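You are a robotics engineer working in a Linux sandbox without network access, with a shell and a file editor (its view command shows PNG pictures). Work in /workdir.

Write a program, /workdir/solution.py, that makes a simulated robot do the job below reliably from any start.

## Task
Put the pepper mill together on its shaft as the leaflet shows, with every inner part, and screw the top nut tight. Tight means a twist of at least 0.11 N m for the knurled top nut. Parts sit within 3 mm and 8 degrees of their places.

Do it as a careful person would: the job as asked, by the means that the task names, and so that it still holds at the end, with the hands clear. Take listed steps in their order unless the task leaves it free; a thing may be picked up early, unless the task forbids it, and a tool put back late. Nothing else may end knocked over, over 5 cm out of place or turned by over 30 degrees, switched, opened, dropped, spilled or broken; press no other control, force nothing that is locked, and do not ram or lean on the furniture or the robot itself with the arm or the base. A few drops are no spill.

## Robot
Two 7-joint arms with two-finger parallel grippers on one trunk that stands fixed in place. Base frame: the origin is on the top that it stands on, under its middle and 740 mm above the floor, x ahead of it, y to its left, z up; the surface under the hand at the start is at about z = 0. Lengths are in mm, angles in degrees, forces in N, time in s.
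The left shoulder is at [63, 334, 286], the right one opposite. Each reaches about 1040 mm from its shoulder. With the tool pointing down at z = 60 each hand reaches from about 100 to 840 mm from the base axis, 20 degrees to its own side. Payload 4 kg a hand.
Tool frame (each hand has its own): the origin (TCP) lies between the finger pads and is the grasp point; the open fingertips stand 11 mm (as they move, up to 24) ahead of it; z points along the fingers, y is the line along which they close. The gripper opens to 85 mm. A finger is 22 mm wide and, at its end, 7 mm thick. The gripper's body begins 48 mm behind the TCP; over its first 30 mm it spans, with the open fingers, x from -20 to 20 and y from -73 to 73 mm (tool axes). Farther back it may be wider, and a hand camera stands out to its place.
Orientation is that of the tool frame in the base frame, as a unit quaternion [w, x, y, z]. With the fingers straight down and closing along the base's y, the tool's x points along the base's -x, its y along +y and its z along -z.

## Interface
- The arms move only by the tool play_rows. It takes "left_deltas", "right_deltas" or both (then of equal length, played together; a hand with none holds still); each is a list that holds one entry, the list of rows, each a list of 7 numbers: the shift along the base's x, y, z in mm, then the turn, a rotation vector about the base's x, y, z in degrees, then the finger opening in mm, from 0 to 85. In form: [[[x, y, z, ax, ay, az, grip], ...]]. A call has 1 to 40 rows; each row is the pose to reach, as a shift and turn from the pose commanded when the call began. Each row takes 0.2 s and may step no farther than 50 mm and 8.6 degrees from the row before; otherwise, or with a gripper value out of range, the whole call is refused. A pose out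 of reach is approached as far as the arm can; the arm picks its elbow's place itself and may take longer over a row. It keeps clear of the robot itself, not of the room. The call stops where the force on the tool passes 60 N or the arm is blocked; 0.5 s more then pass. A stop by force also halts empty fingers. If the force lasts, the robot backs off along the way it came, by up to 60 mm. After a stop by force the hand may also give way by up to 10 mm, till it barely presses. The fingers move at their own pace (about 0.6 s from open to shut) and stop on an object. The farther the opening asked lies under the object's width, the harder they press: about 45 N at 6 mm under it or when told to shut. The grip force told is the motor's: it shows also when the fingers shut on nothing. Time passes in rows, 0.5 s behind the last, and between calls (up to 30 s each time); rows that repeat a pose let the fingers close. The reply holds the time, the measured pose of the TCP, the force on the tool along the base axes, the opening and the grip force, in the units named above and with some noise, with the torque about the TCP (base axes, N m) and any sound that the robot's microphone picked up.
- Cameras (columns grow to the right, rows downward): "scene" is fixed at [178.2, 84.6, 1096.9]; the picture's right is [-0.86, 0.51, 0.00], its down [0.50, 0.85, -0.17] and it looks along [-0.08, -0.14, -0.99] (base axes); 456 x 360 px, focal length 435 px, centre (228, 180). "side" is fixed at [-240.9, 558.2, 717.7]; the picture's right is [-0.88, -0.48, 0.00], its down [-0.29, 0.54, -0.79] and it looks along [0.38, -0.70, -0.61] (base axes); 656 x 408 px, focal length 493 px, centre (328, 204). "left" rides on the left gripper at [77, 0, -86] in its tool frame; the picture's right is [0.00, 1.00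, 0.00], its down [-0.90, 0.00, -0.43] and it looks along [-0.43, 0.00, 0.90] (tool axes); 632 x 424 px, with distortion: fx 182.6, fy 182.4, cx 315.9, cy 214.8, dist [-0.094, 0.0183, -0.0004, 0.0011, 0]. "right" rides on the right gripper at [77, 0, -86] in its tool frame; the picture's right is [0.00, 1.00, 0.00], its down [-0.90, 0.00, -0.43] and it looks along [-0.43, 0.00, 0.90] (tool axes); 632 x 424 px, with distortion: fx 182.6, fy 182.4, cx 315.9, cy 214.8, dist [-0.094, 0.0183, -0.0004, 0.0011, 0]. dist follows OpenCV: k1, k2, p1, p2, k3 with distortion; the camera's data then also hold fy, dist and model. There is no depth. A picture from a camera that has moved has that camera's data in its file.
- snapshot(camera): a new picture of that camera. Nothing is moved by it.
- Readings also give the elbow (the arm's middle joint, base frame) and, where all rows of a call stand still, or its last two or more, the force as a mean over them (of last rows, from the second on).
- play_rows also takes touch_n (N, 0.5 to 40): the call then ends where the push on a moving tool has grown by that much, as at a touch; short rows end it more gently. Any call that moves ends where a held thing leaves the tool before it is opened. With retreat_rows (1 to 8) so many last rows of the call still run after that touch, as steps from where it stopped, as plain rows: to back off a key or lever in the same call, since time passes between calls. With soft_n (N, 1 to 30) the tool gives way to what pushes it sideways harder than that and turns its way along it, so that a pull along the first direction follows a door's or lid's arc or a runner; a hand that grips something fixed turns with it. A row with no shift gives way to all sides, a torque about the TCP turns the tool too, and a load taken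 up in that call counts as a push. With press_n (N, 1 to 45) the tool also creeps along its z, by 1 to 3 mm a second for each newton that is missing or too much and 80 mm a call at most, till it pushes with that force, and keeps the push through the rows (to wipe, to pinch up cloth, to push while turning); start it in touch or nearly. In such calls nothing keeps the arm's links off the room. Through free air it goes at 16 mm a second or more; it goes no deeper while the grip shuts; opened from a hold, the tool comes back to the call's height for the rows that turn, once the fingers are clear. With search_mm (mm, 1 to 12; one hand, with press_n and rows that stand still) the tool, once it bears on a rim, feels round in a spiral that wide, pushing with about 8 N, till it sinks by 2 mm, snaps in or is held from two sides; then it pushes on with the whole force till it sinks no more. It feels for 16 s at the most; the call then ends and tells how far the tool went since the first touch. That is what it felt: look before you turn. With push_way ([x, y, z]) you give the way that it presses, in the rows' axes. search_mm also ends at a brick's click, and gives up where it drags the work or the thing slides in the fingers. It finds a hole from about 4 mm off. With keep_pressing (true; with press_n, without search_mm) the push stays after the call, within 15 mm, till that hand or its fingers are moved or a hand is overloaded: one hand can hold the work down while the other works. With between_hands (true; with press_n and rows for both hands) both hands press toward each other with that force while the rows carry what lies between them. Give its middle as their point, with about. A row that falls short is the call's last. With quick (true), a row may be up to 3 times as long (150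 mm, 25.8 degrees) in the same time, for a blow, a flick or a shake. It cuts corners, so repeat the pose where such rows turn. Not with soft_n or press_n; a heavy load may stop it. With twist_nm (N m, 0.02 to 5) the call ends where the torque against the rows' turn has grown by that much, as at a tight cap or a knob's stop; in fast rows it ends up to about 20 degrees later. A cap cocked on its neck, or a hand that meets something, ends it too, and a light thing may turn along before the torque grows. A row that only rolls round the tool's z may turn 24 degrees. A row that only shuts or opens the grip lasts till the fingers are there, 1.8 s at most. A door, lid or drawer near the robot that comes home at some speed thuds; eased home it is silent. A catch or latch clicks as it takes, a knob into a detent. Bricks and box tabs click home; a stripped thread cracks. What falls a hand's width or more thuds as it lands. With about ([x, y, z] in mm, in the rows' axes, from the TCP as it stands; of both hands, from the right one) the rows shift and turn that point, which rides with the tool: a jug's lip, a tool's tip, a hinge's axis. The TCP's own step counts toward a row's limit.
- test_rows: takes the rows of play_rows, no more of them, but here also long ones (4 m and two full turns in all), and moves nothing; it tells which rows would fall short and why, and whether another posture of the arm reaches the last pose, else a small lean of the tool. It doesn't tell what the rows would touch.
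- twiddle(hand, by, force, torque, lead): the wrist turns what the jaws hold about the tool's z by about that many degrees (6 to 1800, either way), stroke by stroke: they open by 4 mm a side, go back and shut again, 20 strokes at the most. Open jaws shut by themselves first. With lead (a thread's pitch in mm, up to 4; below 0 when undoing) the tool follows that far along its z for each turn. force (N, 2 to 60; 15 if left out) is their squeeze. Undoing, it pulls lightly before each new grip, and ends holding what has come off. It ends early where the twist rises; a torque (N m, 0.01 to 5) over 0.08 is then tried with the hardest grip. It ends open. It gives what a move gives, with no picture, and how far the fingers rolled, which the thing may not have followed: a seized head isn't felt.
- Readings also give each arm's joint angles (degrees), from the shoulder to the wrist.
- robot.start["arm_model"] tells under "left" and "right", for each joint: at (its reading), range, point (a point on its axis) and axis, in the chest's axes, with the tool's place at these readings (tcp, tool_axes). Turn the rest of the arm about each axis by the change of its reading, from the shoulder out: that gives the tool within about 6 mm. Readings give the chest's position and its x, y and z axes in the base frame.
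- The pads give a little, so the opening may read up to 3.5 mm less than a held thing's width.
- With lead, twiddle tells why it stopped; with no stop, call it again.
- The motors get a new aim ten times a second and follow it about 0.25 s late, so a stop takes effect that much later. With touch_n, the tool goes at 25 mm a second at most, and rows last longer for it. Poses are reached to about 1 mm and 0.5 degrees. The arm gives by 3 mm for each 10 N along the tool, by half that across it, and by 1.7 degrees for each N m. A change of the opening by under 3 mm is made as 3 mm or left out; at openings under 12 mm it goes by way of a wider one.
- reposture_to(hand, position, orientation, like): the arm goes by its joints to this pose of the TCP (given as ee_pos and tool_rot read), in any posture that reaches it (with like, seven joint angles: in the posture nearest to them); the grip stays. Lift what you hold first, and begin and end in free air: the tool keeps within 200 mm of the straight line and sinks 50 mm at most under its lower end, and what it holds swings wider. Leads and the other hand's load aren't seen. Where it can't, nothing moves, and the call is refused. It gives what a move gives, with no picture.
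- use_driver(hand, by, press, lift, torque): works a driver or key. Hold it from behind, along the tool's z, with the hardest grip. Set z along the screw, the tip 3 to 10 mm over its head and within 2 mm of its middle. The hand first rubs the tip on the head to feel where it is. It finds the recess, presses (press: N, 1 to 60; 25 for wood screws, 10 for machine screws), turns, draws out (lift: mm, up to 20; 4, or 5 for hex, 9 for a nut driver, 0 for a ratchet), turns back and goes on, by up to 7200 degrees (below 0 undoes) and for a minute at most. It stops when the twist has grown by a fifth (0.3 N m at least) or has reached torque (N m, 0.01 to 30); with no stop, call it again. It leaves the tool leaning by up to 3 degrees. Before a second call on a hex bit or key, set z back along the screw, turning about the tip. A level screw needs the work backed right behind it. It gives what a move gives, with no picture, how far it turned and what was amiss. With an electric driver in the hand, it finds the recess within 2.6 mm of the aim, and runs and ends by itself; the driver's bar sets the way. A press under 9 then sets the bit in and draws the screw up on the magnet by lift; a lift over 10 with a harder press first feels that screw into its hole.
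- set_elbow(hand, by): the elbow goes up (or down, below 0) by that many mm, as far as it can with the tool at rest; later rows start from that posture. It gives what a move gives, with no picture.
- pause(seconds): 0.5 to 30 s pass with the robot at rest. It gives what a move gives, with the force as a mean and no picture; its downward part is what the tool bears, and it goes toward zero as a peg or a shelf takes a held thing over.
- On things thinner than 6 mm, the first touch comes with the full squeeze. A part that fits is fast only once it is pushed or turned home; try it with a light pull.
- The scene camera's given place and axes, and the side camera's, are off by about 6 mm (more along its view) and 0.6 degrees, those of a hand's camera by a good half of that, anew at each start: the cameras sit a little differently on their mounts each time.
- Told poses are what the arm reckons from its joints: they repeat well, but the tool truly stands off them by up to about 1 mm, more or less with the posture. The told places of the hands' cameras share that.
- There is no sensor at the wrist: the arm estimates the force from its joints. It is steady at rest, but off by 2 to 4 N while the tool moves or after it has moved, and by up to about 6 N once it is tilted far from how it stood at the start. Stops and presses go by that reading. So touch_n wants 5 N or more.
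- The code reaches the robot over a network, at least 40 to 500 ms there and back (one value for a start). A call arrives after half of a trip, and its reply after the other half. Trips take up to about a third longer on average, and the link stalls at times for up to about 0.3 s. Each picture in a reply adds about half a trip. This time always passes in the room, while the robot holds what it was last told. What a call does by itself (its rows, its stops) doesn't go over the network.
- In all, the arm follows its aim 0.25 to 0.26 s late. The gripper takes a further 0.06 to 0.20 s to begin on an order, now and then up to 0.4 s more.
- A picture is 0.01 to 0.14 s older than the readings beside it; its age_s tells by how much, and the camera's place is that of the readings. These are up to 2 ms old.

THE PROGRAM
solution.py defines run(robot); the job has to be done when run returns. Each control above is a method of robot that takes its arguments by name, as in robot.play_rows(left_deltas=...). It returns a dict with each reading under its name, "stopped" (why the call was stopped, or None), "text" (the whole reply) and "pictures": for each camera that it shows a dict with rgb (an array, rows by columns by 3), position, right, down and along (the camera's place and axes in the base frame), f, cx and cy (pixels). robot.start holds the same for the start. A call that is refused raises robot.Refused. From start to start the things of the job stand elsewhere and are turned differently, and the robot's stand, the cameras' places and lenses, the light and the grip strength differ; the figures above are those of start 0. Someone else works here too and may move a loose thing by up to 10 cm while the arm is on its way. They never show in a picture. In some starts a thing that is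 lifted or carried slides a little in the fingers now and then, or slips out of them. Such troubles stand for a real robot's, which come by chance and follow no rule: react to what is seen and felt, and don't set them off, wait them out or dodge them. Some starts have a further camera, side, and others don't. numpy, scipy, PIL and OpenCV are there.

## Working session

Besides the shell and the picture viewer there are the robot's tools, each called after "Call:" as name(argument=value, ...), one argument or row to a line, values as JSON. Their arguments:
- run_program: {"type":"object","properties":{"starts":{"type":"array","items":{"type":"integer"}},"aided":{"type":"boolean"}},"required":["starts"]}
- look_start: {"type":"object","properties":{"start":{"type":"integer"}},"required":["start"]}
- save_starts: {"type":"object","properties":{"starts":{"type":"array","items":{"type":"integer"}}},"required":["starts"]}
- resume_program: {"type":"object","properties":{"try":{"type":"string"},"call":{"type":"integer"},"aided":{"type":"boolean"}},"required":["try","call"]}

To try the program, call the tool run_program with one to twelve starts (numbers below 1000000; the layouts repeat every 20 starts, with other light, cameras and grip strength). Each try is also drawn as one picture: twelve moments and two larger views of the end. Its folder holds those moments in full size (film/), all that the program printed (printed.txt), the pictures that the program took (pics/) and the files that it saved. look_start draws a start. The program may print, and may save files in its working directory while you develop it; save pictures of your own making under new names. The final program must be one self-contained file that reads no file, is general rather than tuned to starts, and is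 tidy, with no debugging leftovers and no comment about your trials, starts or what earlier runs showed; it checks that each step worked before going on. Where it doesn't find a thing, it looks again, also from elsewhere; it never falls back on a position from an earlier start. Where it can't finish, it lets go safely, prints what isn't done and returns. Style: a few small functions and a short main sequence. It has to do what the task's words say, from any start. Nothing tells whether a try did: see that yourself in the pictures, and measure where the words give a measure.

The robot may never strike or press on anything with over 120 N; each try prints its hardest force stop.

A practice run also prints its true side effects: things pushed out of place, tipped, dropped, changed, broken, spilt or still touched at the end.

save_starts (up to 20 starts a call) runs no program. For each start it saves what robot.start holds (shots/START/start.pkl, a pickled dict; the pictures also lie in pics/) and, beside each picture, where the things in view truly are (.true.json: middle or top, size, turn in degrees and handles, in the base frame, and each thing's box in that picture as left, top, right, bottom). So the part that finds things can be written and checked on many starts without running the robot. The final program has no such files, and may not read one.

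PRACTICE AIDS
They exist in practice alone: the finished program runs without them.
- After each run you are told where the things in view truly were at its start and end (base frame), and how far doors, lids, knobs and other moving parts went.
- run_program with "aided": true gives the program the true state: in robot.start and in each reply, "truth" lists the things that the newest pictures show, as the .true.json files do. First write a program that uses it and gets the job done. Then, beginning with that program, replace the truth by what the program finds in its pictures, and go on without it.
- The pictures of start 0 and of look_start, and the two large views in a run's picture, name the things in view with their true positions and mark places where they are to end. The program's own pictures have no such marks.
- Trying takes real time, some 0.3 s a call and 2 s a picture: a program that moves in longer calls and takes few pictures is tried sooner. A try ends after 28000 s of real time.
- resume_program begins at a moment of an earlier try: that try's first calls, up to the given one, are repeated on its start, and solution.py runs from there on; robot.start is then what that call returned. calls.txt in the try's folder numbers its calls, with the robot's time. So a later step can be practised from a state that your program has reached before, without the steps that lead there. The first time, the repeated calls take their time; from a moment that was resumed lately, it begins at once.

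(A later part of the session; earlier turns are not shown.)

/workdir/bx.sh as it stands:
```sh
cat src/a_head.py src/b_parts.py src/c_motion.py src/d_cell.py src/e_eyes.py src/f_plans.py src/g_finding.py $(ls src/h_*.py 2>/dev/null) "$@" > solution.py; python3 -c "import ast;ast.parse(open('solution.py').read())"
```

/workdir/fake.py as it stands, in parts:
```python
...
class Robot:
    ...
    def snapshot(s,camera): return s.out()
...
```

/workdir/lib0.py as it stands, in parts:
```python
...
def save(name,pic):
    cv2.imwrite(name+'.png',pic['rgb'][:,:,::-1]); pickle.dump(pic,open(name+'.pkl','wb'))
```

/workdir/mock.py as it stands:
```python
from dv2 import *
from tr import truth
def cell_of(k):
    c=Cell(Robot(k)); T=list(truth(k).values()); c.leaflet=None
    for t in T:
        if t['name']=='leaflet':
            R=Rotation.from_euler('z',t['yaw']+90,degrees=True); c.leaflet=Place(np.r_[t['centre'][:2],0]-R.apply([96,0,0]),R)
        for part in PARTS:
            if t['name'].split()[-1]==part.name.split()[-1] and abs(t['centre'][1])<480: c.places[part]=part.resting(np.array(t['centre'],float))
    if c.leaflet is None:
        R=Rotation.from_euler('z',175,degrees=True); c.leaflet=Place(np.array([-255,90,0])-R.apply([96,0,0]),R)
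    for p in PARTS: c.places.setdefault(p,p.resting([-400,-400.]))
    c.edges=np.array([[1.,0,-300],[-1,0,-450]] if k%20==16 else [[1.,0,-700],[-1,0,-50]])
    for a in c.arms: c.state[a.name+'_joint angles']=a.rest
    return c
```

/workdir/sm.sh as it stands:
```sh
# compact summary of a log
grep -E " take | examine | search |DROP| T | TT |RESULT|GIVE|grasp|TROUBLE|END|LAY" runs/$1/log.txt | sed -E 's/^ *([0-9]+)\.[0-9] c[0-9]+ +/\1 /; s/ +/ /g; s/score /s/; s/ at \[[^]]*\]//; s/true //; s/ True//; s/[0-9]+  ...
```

```bash
cd /workdir && cp old/final2.py solution.py; for s in 41 62 85 67 110 114; do echo "== $s"; grep -E "RESULT|SEEN|NOTIP|NOGRIP" runs/054_start$s/log.txt | sed -E 's/^ *[0-9.]+ c[0-9]+ +//; s/\[[a-z]+ true \[[^]]*\] z[-0-9]+ tilt ([0-9]+) yaw [-0-9]+( old)?\]/(\1\2)/; s/SEEN [a-z]+ ([0-9]+) [-0-9]+/\1/; s/RESULT/=>/' | awk '{printf "%s ",$0} /=>|NO/{print ""}'; done
```

```text
== 41
0 (0) 180 (180) 90 (90) 0 (0) => nut turns 2 time 337 believed 0 (0) 
90 (90) 180 (90 old) 0 (0) => bush turns 1 time 183 believed 0 (0) 
=> foot turns 0 time 73 believed False (0 old) 
90 (90) 0 (0) => spring turns 1 time 1355 believed 0 (0) 
== 62
0 (0) 180 (180) 180 (180 old) 180 (180) 180 (180) 180 (180 old) 90 (90) => nut turns 6 time 413 believed False (90 old) 
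0 (0) => head turns 0 time 77 believed 0 (0) 
90 (90) 0 (0) => collar turns 1 time 145 believed 0 (0) 
90 (90) 0 (0) => bush turns 1 time 125 believed 0 (0) 
90 (90) 0 (0) => cone turns 1 time 155 believed 0 (0) 
=> foot turns 0 time 69 believed False (0 old) 
0 (0 old) => body turns 0 time 77 believed 0 (0 old) 
== 85
0 (0) 180 (0 old) 90 (90) 0 (0) => nut turns 2 time 312 believed 0 (0) 
=> foot turns 0 time 73 believed False (0 old) 
90 (0 old) 90 (0 old) 90 (0 old) 0 (0) => collar turns 3 time 815 believed 0 (0) 
== 67
0 (0) 90 (88) 180 (180) 90 (90) 0 (0) => nut turns 2 time 163 believed 0 (0) 
90 (90) 0 (0) => bush turns 1 time 176 believed 0 (0) 
90 (90) 180 (90 old) 90 (90) 0 (0) => collet turns 2 time 185 believed 0 (0) 
90 (90) 0 (0) => collar turns 1 time 126 believed 0 (0) 
0 (0) 0 (0) => disc turns 0 time 0 believed 0 (0) 
180 (180) 90 (90) 0 (0) => head turns 2 time 325 believed 0 (0) 
90 (90) 0 (180) => ring turns 1 time 214 believed 0 (180) 
== 110
0 (0) 180 (174) 180 (180) 90 (90) 0 (0) => nut turns 3 time 298 believed 0 (0) 
90 (90) 0 (0) => head turns 1 time 105 believed 0 (0) 
0 (0) => disc turns 0 time 36 believed 0 (0) 
90 (90) 0 (0) => ring turns 1 time 121 believed 0 (0) 
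180 (90) 90 (90) 0 (0) => cone turns 2 time 214 believed 0 (0) 
90 (90) 0 (0) => spring turns 1 time 115 believed 0 (0) 
90 (90) 0 (0) => collet turns 1 time 152 believed 0 (0) 
== 114
0 (0) 90 (90) 0 (0) => nut turns 1 time 139 believed 0 (0) 
92 (92) 180 (92 old) 92 (92) 0 (0) => body turns 3 time 248 believed 0 (0) 
90 (90) 180 (90 old) 180 (180) 90 (90) 0 (0) => disc turns 3 time 297 believed 0 (0) 
180 (180) 180 (180) 180 (180 old) 180 (180 old) 90 (90) 0 (0) => collet turns 5 time 655 believed 0 (0) 
```

```bash
cd /workdir && grep -v -E "reposture_to \[\]|follow" runs/054_start62/log.txt | sed -n '/TIP foot/,$p' | cut -c1-230 | head -40; echo; grep -n -i -B8 -A4 "stopped in row\|force" runs/054_start114/log.txt | grep -v "reposture_to \[\]" | cut -c1-230 | head -40
```

```text
1214.9 c470 TIP foot 85
1214.9 c470 take foot right score 36 lean 30 at [103.  218.7   0. ] tilt 0 -> put 85 flaw 0.8
1237.1 c481   grasp 6 reads 6.0 36.3 True
1237.1 c481   carry from level 0
1241.2 c482   carry by route
1245.7 c484   > reposture_to ['hardest press of base, trunk or arm so far: 61 N', 'stops so far: 1']
1249.1 c485   > reposture_to ['hardest press of base, trunk or arm so far: 61 N', 'stops so far: 1']
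1249.9 c486   > reposture_to ['hardest press of base, trunk or arm so far: 61 N', 'stops so far: 1']
1254.4 c487   > reposture_to ['hardest press of base, trunk or arm so far: 61 N', 'stops so far: 1']
1263.4 c491 TROUBLE in put_down : the foot did not get down to the table
1263.4 c491 T the foot did not get down to the table
1263.4 c491   carry from level 0
1266.0 c492   carry by route
1280.5 c497 TROUBLE in put_down : the foot did not get down to the table
1280.5 c497   carry from level 0
1283.2 c498   carry by route
1297.8 c503 TROUBLE in put_down : the foot did not get down to the table
1297.8 c503   carry from level 0
1300.5 c504   carry by route
1315.5 c509 TROUBLE in put_down : the foot did not get down to the table
1315.5 c509   carry from level 0
1318.1 c510   carry by route
1333.1 c515 TROUBLE in put_down : the foot did not get down to the table
1333.1 c515 RESULT foot turns 0 time 69 believed False [foot true [104. 219.  80.] z0 tilt 0 yaw 80 old]
1333.1 c515 TIP body 90
1333.1 c515 take body right score 41 lean 30 at [270.7 -94.8   0. ] tilt 0 -> put 90 flaw 2.6
1333.1 c515   carry from level 0
1338.8 c516   carry by route
1347.0 c522   > reposture_to ['hardest press of base, trunk or arm so far: 61 N', 'stops so far: 1']
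1349.0 c523   > reposture_to ['hardest press of base, trunk or arm so far: 61 N', 'stops so far: 1']
1354.0 c528   > play_rows ['hardest press of base, trunk or arm so far: 61 N', 'stops so far: 2, the hardest at 84 N', 'stopped in row 3 (right hand): the force on the tool passed its limit at 84 N (the readings are from after the
1354.0 c528 TROUBLE in approach : stopped in row 3 (right hand): the force on the tool passed its limit at 84 N (the readings are from after the stop); the commanded pose is now the measured one
1354.0 c528 T stopped in row 3 (right hand): the force on the tool passed its limit at 84 N (the readings are from after the stop); the commanded pose is now the measured one
1354.0 c528   carry from level 0
1355.8 c529   carry by route
1362.7 c531   > reposture_to ['hardest press of base, trunk or arm so far: 61 N', 'stops so far: 2, the hardest at 84 N']
1365.1 c532   > reposture_to ['hardest press of base, trunk or arm so far: 61 N', 'stops so far: 2, the hardest at 84 N']
1367.6 c533   > reposture_to ['hardest press of base, trunk or arm so far: 61 N', 'stops so far: 2, the hardest at 84 N']
1371.5 c534   > reposture_to ['hardest press of base, trunk or arm so far: 61 N', 'stops so far: 2, the hardest at 84 N']
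1380.5 c538 TROUBLE in put_down : the foot did not get down to the table

167-1070.3 c397 TIP collet 90
168-1070.3 c397 take collet left score 48 lean 30 at [ 306.4 -139.6    0. ] tilt 0 -> put 90 flaw 10.1
169-1082.9 c401   follow collet moved [ 0.5 -1.1] err [-1.1  0.2] q 3.28
170-1085.8 c403   follow collet moved [0. 0.] err [-1.1  0.2] unseen
171-1096.5 c409   grasp 21 reads 21.6 41.5 True
172-1096.5 c409   carry from level 0
173-1101.0 c410   carry by route
175:1111.0 c416   > play_rows ['stops so far: 1, the hardest at 72 N', 'stopped in row 4 (left hand): the force on the tool passed its limit at 72 N (the readings are from after the stop)']
176-1119.6 c419   > reposture_to ['stops so far: 1, the hardest at 72 N']
177-1130.6 c423 put down collet [273.5 116.3  17.6]
178-1130.6 c423 search ['collet'] [273.5 116.3  17.6]
179-1135.2 c425   > reposture_to ['stops so far: 1, the hardest at 72 N']
```

```bash
cd /workdir && grep -n -B12 -A4 "upper arm" runs/054_start62/log.txt | grep -v "reposture_to \[\]" | cut -c1-260 | head -30; ls runs/054_start62 | grep -v pkl; grep -n -E "^ *(41[0-7]) " runs/054_start114/calls.txt | cut -c1-300; head -5 runs/054_start114/calls.txt | cut -c1-200; echo; grep -E " take |grasp|SEEN|TROUBLE|put down" runs/054_start62/log.txt | sed -n 1,34p | cut -c1-150
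```

```text
76- 537.2 c215 examine nut [131.7 -67.2  10.5] tilt 90 -> (array([127.5, -63.3,  10.5]), 90, -46) q 3.48 [nut true [125. -59.  11.] z-2 tilt 90 yaw 44]
77- 537.2 c215 found [('nut', 90, '[nut true [125. -59.  11.] z-2 tilt 90 yaw 44]')]
78- 537.2 c215 SEEN nut 90 -46 [nut true [125. -59.  11.] z-2 tilt 90 yaw 44]
79- 537.2 c215 take nut left score 21 lean 0 at [121.3 -56.8  10.5] tilt 90 -> put -30 flaw 0.1
80- 557.0 c220   follow nut moved [-1.3  1.5] err [ 1.2 -2.8] q 2.12
81- 559.5 c222   follow nut moved [ 0.6 -0.1] err [ 1.8 -3. ] q 1.75
82- 568.7 c228   grasp 21 reads 20.8 36.0 True
83- 568.7 c228   carry from level 3
84: 575.1 c230   > play_rows ['the left upper arm leant on something, up to 63 N', 'hardest press of base, trunk or arm so far: 61 N', 'stops so far: 1', 'stopped in row 18 (left hand): the arm was blocked (upper arm on something outside)']
85: 575.1 c230 TROUBLE in put_down : stopped in row 18 (left hand): the arm was blocked (upper arm on something outside); the commanded pose is now the measured one
86- 575.1 c230 RESULT nut turns 6 time 413 believed False [nut true [125. -59.  11.] z-2 tilt 90 yaw 44 old]
87- 575.1 c230 TIP head 90
88- 575.1 c230 take head left score 38 lean 30 at [269.3 374.4   0. ] tilt 0 -> put 90 flaw 0.4
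89- 575.1 c230   carry from level 2
calls.txt
film
film.png
log.txt
pics
printed.txt
solution.py
410:410 1107.0 s play_rows
411:411 1108.6 s reposture_to
412:412 1111.0 s play_rows
413:413 1116.6 s play_rows
414:414 1119.6 s reposture_to
415:415 1121.6 s play_rows
416:416 1126.0 s play_rows
417:417 1127.8 s play_rows
1 1.7 s play_rows
2 3.1 s play_rows
3 12.0 s play_rows
4 13.6 s play_rows
5 20.7 s play_rows

 107.6 c42 SEEN foot 0 0 [foot true [104. 219.  80.] z0 tilt 0 yaw 80]
 107.6 c42 take nut right score 48 lean 40 at [ 211.7 -305.4    0. ] tilt 0 -> put 90 flaw 8.0
 143.6 c52   grasp 21 reads 20.8 36.9 True
 161.4 c58 put down nut [223.   26.   16.1]
 190.8 c69 SEEN nut 180 0 [nut true [200.  40.   9.] z0 tilt 180 yaw -142]
 190.8 c69 take nut right score 11 lean 0 at [199.   38.6  18. ] tilt 180 -> put 180 flaw 0.2
 214.8 c81   grasp 21 reads 20.8 36.9 True
 228.5 c87 put down nut [214.5  29.6  18.5]
 258.2 c98 SEEN nut 180 0 [nut true [200.  40.   9.] z0 tilt 180 yaw -142 old]
 258.2 c98 take nut right score 11 lean 0 at [213.5  28.7  18. ] tilt 180 -> put 180 flaw 0.2
 281.1 c110   grasp 21 reads 20.4 36.8 True
 294.5 c116 put down nut [214.9  29.8  17.9]
 325.5 c128 SEEN nut 180 0 [nut true [215.  30.   9.] z0 tilt 180 yaw -91]
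 325.5 c128 take nut right score 11 lean 0 at [213.3  28.7  18. ] tilt 180 -> put 180 flaw 0.2
 345.7 c137   grasp 21 reads 20.8 36.2 True
 358.8 c143 put down nut [215.3  30.1  18. ]
 389.2 c154 SEEN nut 180 0 [nut true [215.  30.   9.] z0 tilt 180 yaw -76]
 389.2 c154 take nut right score 11 lean 0 at [214.2  28.9  18. ] tilt 180 -> put 180 flaw 0.2
 408.5 c163   grasp 21 reads 20.4 36.7 True
 409.7 c164 TROUBLE in put_down : the top nut slipped out of the fingers
 442.3 c177 SEEN nut 180 0 [nut true [215.  30.   9.] z0 tilt 180 yaw -76 old]
 442.3 c177 take nut right score 20 lean 30 at [214.2  29.5  18. ] tilt 180 -> put -90 flaw 1.1
 463.4 c189   grasp 21 reads 20.8 36.4 True
 491.8 c200 put down nut [131.5 -66.1  10.9]
 537.2 c215 SEEN nut 90 -46 [nut true [125. -59.  11.] z-2 tilt 90 yaw 44]
 537.2 c215 take nut left score 21 lean 0 at [121.3 -56.8  10.5] tilt 90 -> put -30 flaw 0.1
 568.7 c228   grasp 21 reads 20.8 36.0 True
 575.1 c230 TROUBLE in put_down : stopped in row 18 (left hand): the arm was blocked (upper arm on something outside); the commanded pose is now the m
 575.1 c230 take head left score 38 lean 30 at [269.3 374.4   0. ] tilt 0 -> put 90 flaw 0.4
 582.4 c232 TROUBLE in approach : the top nut slipped out of the fingers
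 659.7 c248 SEEN head 0 0 [head true [269. 377.  20.] z0 tilt 0 yaw -148]
 659.7 c248 take collar left score 40 lean 30 at [206.6 106.7   0. ] tilt 0 -> put 90 flaw 3.9
 678.8 c257   grasp 51 reads 52.0 36.3 True
 707.1 c268 put down collar [136.5  25.7  25. ]
```

```bash
cd /workdir && grep -E " (56[0-9]|57[0-9])\.[0-9] s" runs/054_start62/calls.txt; grep -E " (109[0-9]|110[0-9]|111[0-9])\.[0-9] s" runs/054_start114/calls.txt; sed -n 172,176p runs/054_start114/log.txt | cut -c1-200; cat > x13.py <<'EOF'
import pickle
def run(robot):
    s=dict(robot.start); print(s['text'])
    pickle.dump({k:v for k,v in s.items() if k!='pictures'},open('state.pkl','wb'))
    for cam in ('scene','side','left'):
        try: robot.snapshot(camera=cam)
        except Exception as e: print(e)
EOF
cp x13.py solution.py; cat rc.py mkres.py xr.py
```

```text
222 561.1 s play_rows
223 562.4 s play_rows
224 563.6 s play_rows
225 564.9 s play_rows
226 566.7 s play_rows
227 568.7 s play_rows
228 570.1 s play_rows
229 575.1 s play_rows
230 578.4 s play_rows
404 1090.8 s play_rows
405 1092.3 s play_rows
406 1094.3 s play_rows
407 1096.5 s play_rows
408 1101.0 s play_rows
409 1102.7 s play_rows
410 1107.0 s play_rows
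411 1108.6 s reposture_to
412 1111.0 s play_rows
413 1116.6 s play_rows
414 1119.6 s reposture_to
1096.5 c409   carry from level 0
1101.0 c410   carry by route
1108.6 c414   > reposture_to []
1111.0 c416   > play_rows ['stops so far: 1, the hardest at 72 N', 'stopped in row 4 (left hand): the force on the tool passed its limit at 72 N (the readings are from after the stop)']
1119.6 c419   > reposture_to ['stops so far: 1, the hardest at 72 N']
from mock import *
def restore(run,call):
    CK=pickle.load(open(f'runs/{run}/ck.pkl','rb')); D=CK[max(c for c in CK if c<=call)]
    r=Robot(int(run.split('start')[1])); r.start['arm_model']=D['model']; c=Cell(r); P=lambda p:p and PL(p)
    c.leaflet,c.edges,c.jaws,c.surveyed,c.trail=P(D['leaflet']),D['edges'],D['jaws'],D['surveyed'],P(D['trail'])
    c.places={PARTS[i]:P(p) for i,p in D['places'].items()}; c.stack=PARTS[:D['stack']]; c.seated=PARTS[D['seated']]; c.fallen={PARTS[i] for i in D['fallen']}
    for a,(op,l,m,pk,came) in zip(c.arms,D['arms']):
        a.opening,a.mount=op,m; c.state[a.name+'_joint angles']=came[0][-1] if came else a.rest
    return c
# python3 mkres.py RUN CALL -> xr.py (restores the cell at that checkpoint); then sh bx.sh x_dev.py xr.py
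import pickle,sys,base64
CK=pickle.load(open(f'runs/{sys.argv[1]}/ck.pkl','rb')); k=max(c for c in CK if c<=int(sys.argv[2])); print('resume at call',k)
open('xr.py','w').write('D=pickle.loads(__import__("base64").b64decode(%r))\n'%base64.b64encode(pickle.dumps(CK[k]))+'''
_init=Cell.__init__
def init(c,robot):
    robot.start['arm_model']=D['model']; _init(c,robot); CELL[0]=c
    P=lambda p:p and Place(p[0],Rotation.from_quat(p[1]))
    c.leaflet,c.edges,c.jaws,c.surveyed,c.trail=P(D['leaflet']),D['edges'],D['jaws'],D['surveyed'],P(D['trail'])
    c.places={PARTS[i]:P(p) for i,p in D['places'].items()}; c.stack=PARTS[:D['stack']]; c.seated=PARTS[D['seated']]; c.fallen={PARTS[i] for i in D['fallen']}
    c.random.bit_generator.state=D['random']
    for a,(op,l,m,pk,came) in zip(c.arms,D['arms']): a.opening,a.load,a.mount,a.parked,a.came=op,l and Load(PARTS[l[0]],P(l[1]),*l[2:]),m,pk,came and (Way(0,a,came[0],came[1],Rotation.from_quat(came[2])),came[3])
Cell.__init__=init
''')
D=pickle.loads(__import__("base64").b64decode(b'gASVhhEAAAAAAAB9lCiMBW1vZGVslH2UKIwEbGVmdJR9lCiMAmF0lF2UKEdAQRCj1wo9cUdARoUeuFHrhUfAJB64UeuFH0dAQoeuFHrhSEdAHK4UeuFHrkdAWJCj1wo9cUdAYXdcKPXCj2WMBXJhbmdllF2UKF2UKEfAZeAAAAAAAEdAZeAAAAAAAGVdlChHwF+AAAAAAABHQF+AAAAAAABlXZQoR8Bl4AAAAAAAR0Bl4AAAAAAAZV2UKEdAAAAAAAAAAEdAYiAAAAAAAGVdlChHwGXgAAAAAABHQGXgAAAAAABlXZQoR8BdQAAAAAAAR0BdQAAAAAAAZV2UKEfAZeAAAAAAAEdAZeAAAAAAAGVljAVwb2ludJRdlChdlChHQE4AAAAAAABHQHSgAAAAAABHwGAJmZmZmZplXZQoR0BPgAAAAAAAR0B05mZmZmZmRwAAAAAAAAAAZV2UKEdAZ7mZmZmZmkdAcAMzMzMzM0dAYpZmZmZmZmVdlChHQHNMzMzMzM1HQGT8zMzMzM1HQHKjMzMzMzNlXZQoR0B84ZmZmZmaR0A95mZmZmZmR0B0kAAAAAAAZV2UKEdAgPAAAAAAAEfAQvMzMzMzM0dAdYTMzMzMzWVdlChHQIDvMzMzMzNHwEMMzMzMzM1HQGYZmZmZmZplZYwEYXhpc5RdlChdlChHAAAAAAAAAABHAAAAAAAAAABHv/AAAAAAAABlXZQoRz/h9If8uSOjRz/qfIS13MY/RwAAAAAAAAAAZV2UKEc/4r4N7SiM50e/2WhysCDEnEc/5p1JUYKpk2VdlChHP+TzTWoWHk9HP+fcxj8UEgZHv7+kP+XJHRVlXZQoRz/oLDye7L+xR7/kdSVGCqZMRz/Ccd5prULEZV2UKEc/5KwIMSbpeUc/6Gz0HyEtd0e/Gjbi6xxDLWVdlChHPzOpKjBVMmFHvzo24uscQy1Hv/AAAAAAAABlZYwGc2xpZGVzlF2UKImJiYmJiYlljAN0Y3CUXZQoR0CA8AAAAAAAR8BDGZmZmZmaR0BBZmZmZmZmZYwJdG9vbF9heGVzlF2UKF2UKEe/8AAAAAAAAEe/Ojbi6xxDLUe/M6kqMFUyYWVdlChHvzo24uscQy1HP/AAAAAAAABHvzo24uscQy1lXZQoRz8zqSowVTJhR786NuLrHEMtR7/wAAAAAAAAZWV1jAVyaWdodJR9lChoBV2UKEfAQVrhR64Ue0dANgeuFHrhSEdAIq4UeuFHrkdAVPeuFHrhSEfADR64UeuFH0dAUpmZmZmZmkfAYPMzMzMzM2VoB12UKF2UKEfAZeAAAAAAAEdAZeAAAAAAAGVdlChHwF+AAAAAAABHQF+A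AAAAAABlXZQoR8Bl4AAAAAAAR0Bl4AAAAAAAZV2UKEdAAAAAAAAAAEdAYiAAAAAAAGVdlChHwGXgAAAAAABHQGXgAAAAAABlXZQoR8BdQAAAAAAAR0BdQAAAAAAAZV2UKEfAZeAAAAAAAEdAZeAAAAAAAGVlaBBdlChdlChHQE4AAAAAAABHwHSgAAAAAABHwGAJmZmZmZplXZQoR0BMczMzMzMzR8B05mZmZmZmRwAAAAAAAAAAZV2UKEdAXYzMzMzMzUfAeAmZmZmZmkdAaGMzMzMzM2VdlChHQGdszMzMzM1HwHqOZmZmZmZHQHhbMzMzMzNlXZQoR0B09MzMzMzNR8CBhMzMzMzNR0B00zMzMzMzZV2UKEdAeYZmZmZmZkfAg75mZmZmZkdAcwszMzMzM2VdlChHQHmIAAAAAABHwIO8zMzMzM1HQGEpmZmZmZplZWgZXZQoXZQoRwAAAAAAAAAARwAAAAAAAAAARz/wAAAAAAAAZV2UKEc/4jiGWUr08Uc/6k3S8an750cAAAAAAAAAAGVdlChHv9O801qFh5RHP8tXPqs2ehBHv+2p++dsi0RlXZQoRz/l8G9pRGc4Rz/nN0vGp++eR7+vLkjopx3nZV2UKEe/5gkC3gDRt0c/5YuscQyylkc/0TjvNNahYmVdlChHP+Zf2K2rn1ZHP+bgdfb9If9HPzOpKjBVMmFlXZQoRwAAAAAAAAAAR786NuLrHEMtRz/wAAAAAAAAZWVoIl2UKImJiYmJiYllaCRdlChHQHmIAAAAAABHwIO8zMzMzM1HwBMzMzMzMzNlaCZdlChdlChHv/AAAAAAAABHv0bwBo24usdHAAAAAAAAAABlXZQoR79G8AaNuLrHRz/wAAAAAAAARz86NuLrHEMtZV2UKEcAAAAAAAAAAEc/Ojbi6xxDLUe/8AAAAAAAAGVldXWMB2xlYWZsZXSUjBZudW1weS5fY29yZS5tdWx0aWFycmF5lIwMX3JlY29uc3RydWN0lJOUjAVudW1weZSMB25kYXJyYXmUk5RLAIWUQwFilIeUUpQoSwFLA4WUaFCMBWR0eXBllJOUjAJmOJSJiIeUUpQoSwOMATyUTk5OSv////9K/////0sAdJRiiUMYAAAAAABgeEAAAAAAAIBDwAAAAAAAAAAAlHSUYmhPaFJLAIWUaFSHlFKUKEsBSwSFlGhciUMgAAAAAAAAAAAAAAAAAAAAAM2iihHBQa+/ShaHY7jw7z+UdJRihpSMBWVkZ2VzlGhPaFJLAIWUaFSHlFKUKEsBSwZLA4aUaFyJQ5AAAAAAAADwvwAAAAAAAAAAAAAAAACAScAAAAAAAADwPwAAAAAAAACAAAAAAACogsAAAAAAAAAAAAAAAAAAAPA/AAAAAADggMAAAAAAAAAAAAAAAAAAAPC/AAAAAAAweMApLsg7WNfvv1SLBmMTebm/j4WNWyh+VcDNO39mnqDmv807f2aeoOa/dVp7poUXc8CUdJRijAdjbHV0dGVylF2UjAZwbGFjZXOUfZQoSwBoT2hSSwCFlGhUh5RSlChLAUsDhZRoXIlDGOSlm8QgUHNAsJ3vp8Z7asAAAAAAAAAAAJR0lGJoT2hSSwCFlGhUh5RSlChLAUsEhZRoXIlDIAAAAAAAAAAAAAAAAAAAAAAAAAAAAAAAAAAAAAAAAPA/lHSUYoaUSwpoT2hSSwCFlGhUh5RSlChLAUsDhZRoXIlDGArXo3A9KlRASOF6FK5XZMAAAAAAAAAAAJR0lGJoT2hSSwCFlGhUh5RSlChLAUsEhZRoXIlDIAAAAAAAAAAAAAAAAAAAAAAAAAAAAAAAAAAAAAAAAPA/lHSUYoaUSwFoT2hSSwCFlGhUh5RSlChLAUsDhZRoXIlDGOSlm8QgUHNAsJ3vp8Z7asAAAAAAAAAkQJR0lGJoT2hSSwCFlGhUh5RSlChLAUsEhZRoXIlDIAAAAAAAAAAAAAAAAAAAAAAAAAAAAAAAAAAAAAAAAPA/lHSUYoaUSwJoT2hSSwCFlGhUh5RSlChLAUsDhZRoXIlDGOSlm8QgUHNAsJ3vp8Z7asAAAAAAAAAkQJR0lGJoT2hSSwCFlGhUh5RSlChLAUsEhZRoXIlDIAAAAAAAAAAAAAAAAAAAAAAAAAAAAAAAAAAAAAAAAPA/lHSUYoaUSwNoT2hSSwCFlGhUh5RSlChLAUsDhZRoXIlDGOSlm8QgUHNAsJ3vp8Z7asAAAAAAAAA6QJR0lGJoT2hSSwCFlGhUh5RSlChLAUsEhZRoXIlDIAAAAAAAAAAAAAAAAAAAAAAAAAAAAAAAAAAAAAAAAPA/lHSUYoaUSwRoT2hSSwCFlGhUh5RSlChLAUsDhZRoXIlDGOSlm8QgUHNAsJ3vp8Z7asAAAAAA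AAAyQJR0lGJoT2hSSwCFlGhUh5RSlChLAUsEhZRoXIlDIAAAAAAAAAAAAAAAAAAAAAAAAAAAAAAAAAAAAAAAAPA/lHSUYoaUSwVoT2hSSwCFlGhUh5RSlChLAUsDhZRoXIlDGOSlm8QgUHNAsJ3vp8Z7asAAAAAAAIBXQJR0lGJoT2hSSwCFlGhUh5RSlChLAUsEhZRoXIlDIAAAAAAAAAAAAAAAAAAAAAAAAAAAAAAAAAAAAAAAAPA/lHSUYoaUSwZoT2hSSwCFlGhUh5RSlChLAUsDhZRoXIlDGOSlm8QgUHNAsJ3vp8Z7asAAAAAAAGBZQJR0lGJoT2hSSwCFlGhUh5RSlChLAUsEhZRoXIlDIAAAAAAAAAAAAAAAAAAAAAAAAAAAAAAAAAAAAAAAAPA/lHSUYoaUSwdoT2hSSwCFlGhUh5RSlChLAUsDhZRoXIlDGOSlm8QgUHNAsJ3vp8Z7asAAAAAAAIBdQJR0lGJoT2hSSwCFlGhUh5RSlChLAUsEhZRoXIlDIAAAAAAAAAAAAAAAAAAAAAAAAAAAAAAAAAAAAAAAAPA/lHSUYoaUSwhoT2hSSwCFlGhUh5RSlChLAUsDhZRoXIlDGOSlm8QgUHNAsJ3vp8Z7asAAAAAAAABaQJR0lGJoT2hSSwCFlGhUh5RSlChLAUsEhZRoXIlDIAAAAAAAAAAAAAAAAAAAAAAAAAAAAAAAAAAAAAAAAPA/lHSUYoaUSwloT2hSSwCFlGhUh5RSlChLAUsDhZRoXIlDGOSlm8QgUHNAsJ3vp8Z7asAAAAAAAABiQJR0lGJoT2hSSwCFlGhUh5RSlChLAUsEhZRoXIlDIAAAAAAAAAAAAAAAAAAAAAAAAAAAAAAAAAAAAAAAAPA/lHSUYoaUdYwFc3RhY2uUSwqMBnNlYXRlZJRLCYwEamF3c5RoT2hSSwCFlGhUh5RSlChLAUsDhZRoXIlDGAdcFDMmpqG8AAAAAAAA8L8AAAAAAAAAAJR0lGKMCHN1cnZleWVklIiMBmZhbGxlbpRdlIwFdHJhaWyUaE9oUksAhZRoVIeUUpQoSwFLA4WUaFyJQxjqKlbYUoluQM+s1F4LWOU/AAAAAAAAAACUdJRiaE9oUksAhZRoVIeUUpQoSwFLBIWUaFyJQyAAAAAAAAAAAAAAAAAAAAAAAAAAAAAAAAAAAAAAAADwP5R0lGKGlIwGcmFuZG9tlH2UKIwNYml0X2dlbmVyYXRvcpSMBVBDRzY0lIwFc3RhdGWUfZQoaiABAACKEKEw2iSmzKthYpUg4TTbmGiMA2luY5SKEKlzeES8M4FYghr3OtvajUF1jApoYXNfdWludDMylEsAjAh1aW50ZWdlcpRLAHWMBGFybXOUXZQoKEdARgAAAAAAAE5oT2hSSwCFlGhUh5RSlChLAUsGhZRoXIlDMFuyALxvAOu/YH1sdPEa8L8x14B91v4TQD52aO6pnsO/MDEdFarSyr+oGv2H6Rvdv5R0lGKITnSUKEdAKAAAAAAAAE5oT2hSSwCFlGhUh5RSlChLAUsGhZRoXIlDMM3SvZNBIOY/mCMFLXHF/b9L1JimATEJwHz0bBCnfMG/wTTNRAjqzb9gJt2UUjbTv5R0lGKJKGhPaFJLAIWUaFSHlFKUKEsBSwRLB4aUaFyJQ+C9iegcAlA8QArzf1XI/vW/JdOG9kalyD+WZQo9N3NfQFDwk/9Qtno/BBqfCirIS0CQGQIfSx88wNSC03PigjlAPTeraEF5CUBxM6gElFfWP2dFlV8P115A9Rb5g1MVmL95l6fT8bhKQJDIvGGtJTnAsXxzcPB/OUAqZ00O0z4XQOOfEMh/WNY/yV9qjCCRX0Bdox2EgFeov7CCUAOL9EdAcFfMH28eOcBD18M3RH45QBYXeBHgVB5ACD3trFle1j9cvPgYl/lfQJvD0b6s6rC/cxL/pd1ARkDI8nRcEhk5wJR0lGJoT2hSSwCFlGhUh5RSlChLAUsESwOGlGhciUNgGQRWDi1ycUA7CtejcG1qwLRKYrd6Z2tAGQRWDi1Sc0A7CtejcG1qwLRKYrd6J2pAGQRWDi1Sc0A7CtejcG1qwLRKYrd6B2dAGQRWDi1Sc0A7CtejcG1qwLRKYrd6J2VAlHSUYmhPaFJLAIWUaFSHlFKUKEsBSwSFlGhciUMgAAAAAAAA8L8HXBQzJqaRPAdcFDMmppE8SF2Khc53MzmUdJRiSyF0lHSUZXUu'))

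_init=Cell.__init__
def init(c,robot):
    robot.start['arm_model']=D['model']; _init(c,robot); CELL[0]=c
    P=lambda p:p and Place(p[0],Rotation.from_quat(p[1]))
    c.leaflet,c.edges,c.jaws,c.surveyed,c.trail=P(D['leaflet']),D['edges'],D['jaws'],D['surveyed'],P(D['trail'])
    c.places={PARTS[i]:P(p) for i,p in D['places'].items()}; c.stack=PARTS[:D['stack']]; c.seated=PARTS[D['seated']]; c.fallen={PARTS[i] for i in D['fallen']}
    c.random.bit_generator.state=D['random']
    for a,(op,l,m,pk,came) in zip(c.arms,D['arms']): a.opening,a.load,a.mount,a.parked,a.came=op,l and Load(PARTS[l[0]],P(l[1]),*l[2:]),m,pk,came and (Way(0,a,came[0],came[1],Rotation.from_quat(came[2])),came[3])
Cell.__init__=init
```

Call:
resume_program(
  try="054_start62",
  call=229,
  aided=true,
)

```text
start 62: the program ran to its end; ended at 575 s after 3 calls; force stops 0; side effects: mill knob is still touched; pepper mill leaflet is still touched; pepper mill leaflet does not stay where it was left; picture: runs/055_start62/film.png
truly, at the start (base frame, mm): pepper mill foot middle [104.0, 219.0, 80.0], turned 80.0 degrees; grinding cone middle [197.0, -30.0, 8.0], turned -94.0 degrees; grinding ring middle [169.0, -221.0, 9.0], turned 15.0 degrees; mill spring middle [251.0, 210.0, 9.0], turned 133.0 degrees; mill body middle [271.0, -93.0, 46.0], turned 87.0 degrees; maple collar middle [206.0, 107.0, 5.0], turned 121.0 degrees; guide bush middle [208.0, -85.0, 9.0], turned 72.0 degrees; drive disc middle [84.0, 131.0, 5.0], turned -30.0 degrees; mill head middle [269.0, 377.0, 20.0], turned -148.0 degrees; brass collet middle [116.0, -263.0, 4.0], turned -61.0 degrees; knurled top nut middle [212.0, -305.0, 9.0], turned -2.0 degrees; leaflet middle [451.0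, 15.0, 133.0], turned -79.0 degrees; walnut spindle middle [260.0, 555.0, 57.0], turned 90.0 degrees
truly, at the end (base frame, mm): pepper mill foot middle [104.0, 219.0, 80.0], turned 80.0 degrees; grinding cone middle [197.0, -30.0, 8.0], turned -94.0 degrees; grinding ring middle [169.0, -221.0, 9.0], turned 15.0 degrees; mill spring middle [251.0, 210.0, 9.0], turned 133.0 degrees; mill body middle [271.0, -93.0, 46.0], turned 87.0 degrees; maple collar middle [206.0, 107.0, 5.0], turned 121.0 degrees; drive disc middle [84.0, 131.0, 5.0], turned -30.0 degrees; mill head middle [269.0, 377.0, 20.0], turned -148.0 degrees; brass collet middle [116.0, -263.0, 4.0], turned -61.0 degrees; knurled top nut middle [106.0, -115.0, 64.0], turned -65.0 degrees; leaflet middle [451.0, 11.0, 140.0], turned -79.0 degrees; padauk handle middle [210.0, -690.0, 40.0], turned 90.0 degrees; boxwood handle middle [210.0, -780.0, 40.0], turned 90.0 degrees; blackwood handle middle [300.0, -690.0, 40.0], turned 90.0 degrees
t: 574.1
left_ee_pos: [116.9, -113.0, 77.9]
left_tool_rot: [-0.416, -0.214, 0.882, 0.05]
left_wrist_force: [-4.3, 0.8, 1.6]
left_ft_torque: [0.02, -0.42, 0.05]
left_grip_width: 20.8
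left_grip_force: 36.7
left_joint angles: [18.7, 85.8, -80.8, 92.5, 36.9, 63.3, 58.5]
left_elbow: [461.0, 206.1, 322.9]
right_ee_pos: [110.0, -629.5, 420.1]
right_tool_rot: [0.002, 0.707, 0.707, -0.003]
right_wrist_force: [1.4, 0.9, 0.1]
right_ft_torque: [-0.07, 0.24, -0.11]
right_grip_width: 85.2
right_grip_force: 0.1
right_joint angles: [-25.0, -4.7, 51.1, 88.6, 3.9, 94.0, 166.3]
right_elbow: [30.0, -323.9, 706.1]
left joints allow a turn about the tool's z of: [140.0, -310.0]
the left upper arm leant on something, up to 68 N
chest position: [0.1, -0.1, 285.8]
chest axes: [[1.0, -0.0001, 0.0003], [0.0001, 1.0, 0.0001], [-0.0003, -0.0001, 1.0]]
hardest press of base, trunk or arm so far: 66 N
stops so far: 1
stopped in row 18 (left hand): the arm was blocked (upper arm on something outside); the commanded pose is now the measured one
```

Call:
resume_program(
  try="054_start114",
  call=412,
  aided=true,
)

```text
start 114: the program ran to its end; ended at 1112 s after 3 calls; force stops 1, the hardest at 74 N; side effects: mill cup is still touched; mill cup does not stay where it was left; picture: runs/056_start114/film.png
truly, at the start (base frame, mm): pepper mill foot middle [95.0, -160.0, 80.0], turned -22.0 degrees; grinding cone middle [315.0, 284.0, 8.0], turned -170.0 degrees; grinding ring middle [220.0, 198.0, 9.0], turned -136.0 degrees; mill spring middle [72.0, -16.0, 9.0], turned 39.0 degrees; mill body middle [387.0, -278.0, 46.0], turned 158.0 degrees; maple collar middle [241.0, 314.0, 5.0], turned -112.0 degrees; guide bush middle [209.0, -253.0, 9.0], turned -23.0 degrees; drive disc middle [189.0, -10.0, 5.0], turned -171.0 degrees; mill head middle [271.0, -59.0, 20.0], turned 106.0 degrees; brass collet middle [308.0, -141.0, 4.0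], turned -83.0 degrees; knurled top nut middle [241.0, -136.0, 9.0], turned 11.0 degrees; leaflet middle [508.0, 65.0, 133.0], turned -98.0 degrees; blackwood handle middle [300.0, -690.0, 40.0], turned 90.0 degrees; purpleheart handle middle [300.0, -780.0, 40.0], turned 90.0 degrees; padauk handle middle [210.0, -690.0, 40.0], turned 90.0 degrees; boxwood handle middle [210.0, -780.0, 40.0], turned 90.0 degrees
truly, at the end (base frame, mm): pepper mill foot middle [95.0, -160.0, 80.0], turned -22.0 degrees; grinding cone middle [315.0, 284.0, 8.0], turned -170.0 degrees; grinding ring middle [220.0, 198.0, 9.0], turned -136.0 degrees; mill spring middle [72.0, -16.0, 9.0], turned 39.0 degrees; mill body middle [248.0, 35.0, 46.0], turned 125.0 degrees; maple collar middle [241.0, 314.0, 5.0], turned -112.0 degrees; guide bush middle [209.0, -253.0, 9.0], turned -23.0 degrees; drive disc middle [263.0, 117.0, 5.0], turned 136.0 degrees; mill head middle [271.0, -59.0, 20.0], turned 106.0 degrees; brass collet middle [495.0, 75.0, 332.0], turned -111.0 degrees; knurled top nut middle [191.0, 75.0, 9.0], turned -11.0 degrees; leaflet middle [509.0, 65.0, 133.0], turned -98.0 degrees; padauk handle middle [210.0, -690.0, 40.0], turned 90.0 degrees; boxwood handle middle [210.0, -780.0, 40.0], turned 90.0 degrees; blackwood handle middle [300.0, -690.0, 40.0], turned 90.0 degrees
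t: 1110.3
left_ee_pos: [494.8, 112.3, 358.7]
left_tool_rot: [0.303, 0.856, 0.167, 0.384]
left_wrist_force: [22.7, 39.9, 15.8]
left_ft_torque: [-1.63, 2.53, -3.73]
left_grip_width: 21.6
left_grip_force: 41.0
left_joint angles: [27.4, -4.3, 1.7, 130.4, 14.7, -4.8, -63.1]
left_elbow: [34.0, 349.0, 704.9]
right_ee_pos: [110.6, -629.5, 418.7]
right_tool_rot: [0.001, 0.707, 0.707, 0.002]
right_wrist_force: [2.4, -2.9, -1.2]
right_ft_torque: [0.43, 0.48, -0.03]
right_grip_width: 85.2
right_grip_force: 0.1
right_joint angles: [-33.5, -3.3, 44.8, 88.5, 2.1, 94.0, 168.3]
right_elbow: [40.1, -325.2, 705.8]
left joints allow a turn about the tool's z of: [310.0, -210.0]
chest position: [-0.3, 0.2, 286.0]
chest axes: [[1.0, 0.0001, 0.0003], [-0.0001, 1.0, -0.0009], [-0.0003, 0.0009, 1.0]]
stops so far: 1, the hardest at 74 N
stopped in row 3 (left hand): the force on the tool passed its limit at 74 N (the readings are from after the stop); the commanded pose is now the measured one
```

```bash
cd /workdir && cp old/final2.py solution.py; ls runs/055_start62/pics runs/056_start114/pics | tail -20; python3 - <<'EOF'
from PIL import Image
import glob
fs=sorted(glob.glob('runs/055_start62/pics/*.png'))[-3:]+sorted(glob.glob('runs/056_start114/pics/*.png'))[-3:]
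print(fs)
o=Image.new('RGB',(1750,850))
for k,f in enumerate(fs):
    o.paste(Image.open(f),([0,460,1118][k%3],425*(k//3)))
o.save('a.png')
EOF
```

```text
runs/055_start62/pics:
266_scene.json
266_scene.png
267_side.json
267_side.png
268_left.json
268_left.png

runs/056_start114/pics:
459_scene.json
459_scene.png
460_side.json
460_side.png
461_left.json
461_left.png
['runs/055_start62/pics/266_scene.png', 'runs/055_start62/pics/267_side.png', 'runs/055_start62/pics/268_left.png', 'runs/056_start114/pics/459_scene.png', 'runs/056_start114/pics/460_side.png', 'runs/056_start114/pics/461_left.png']
```

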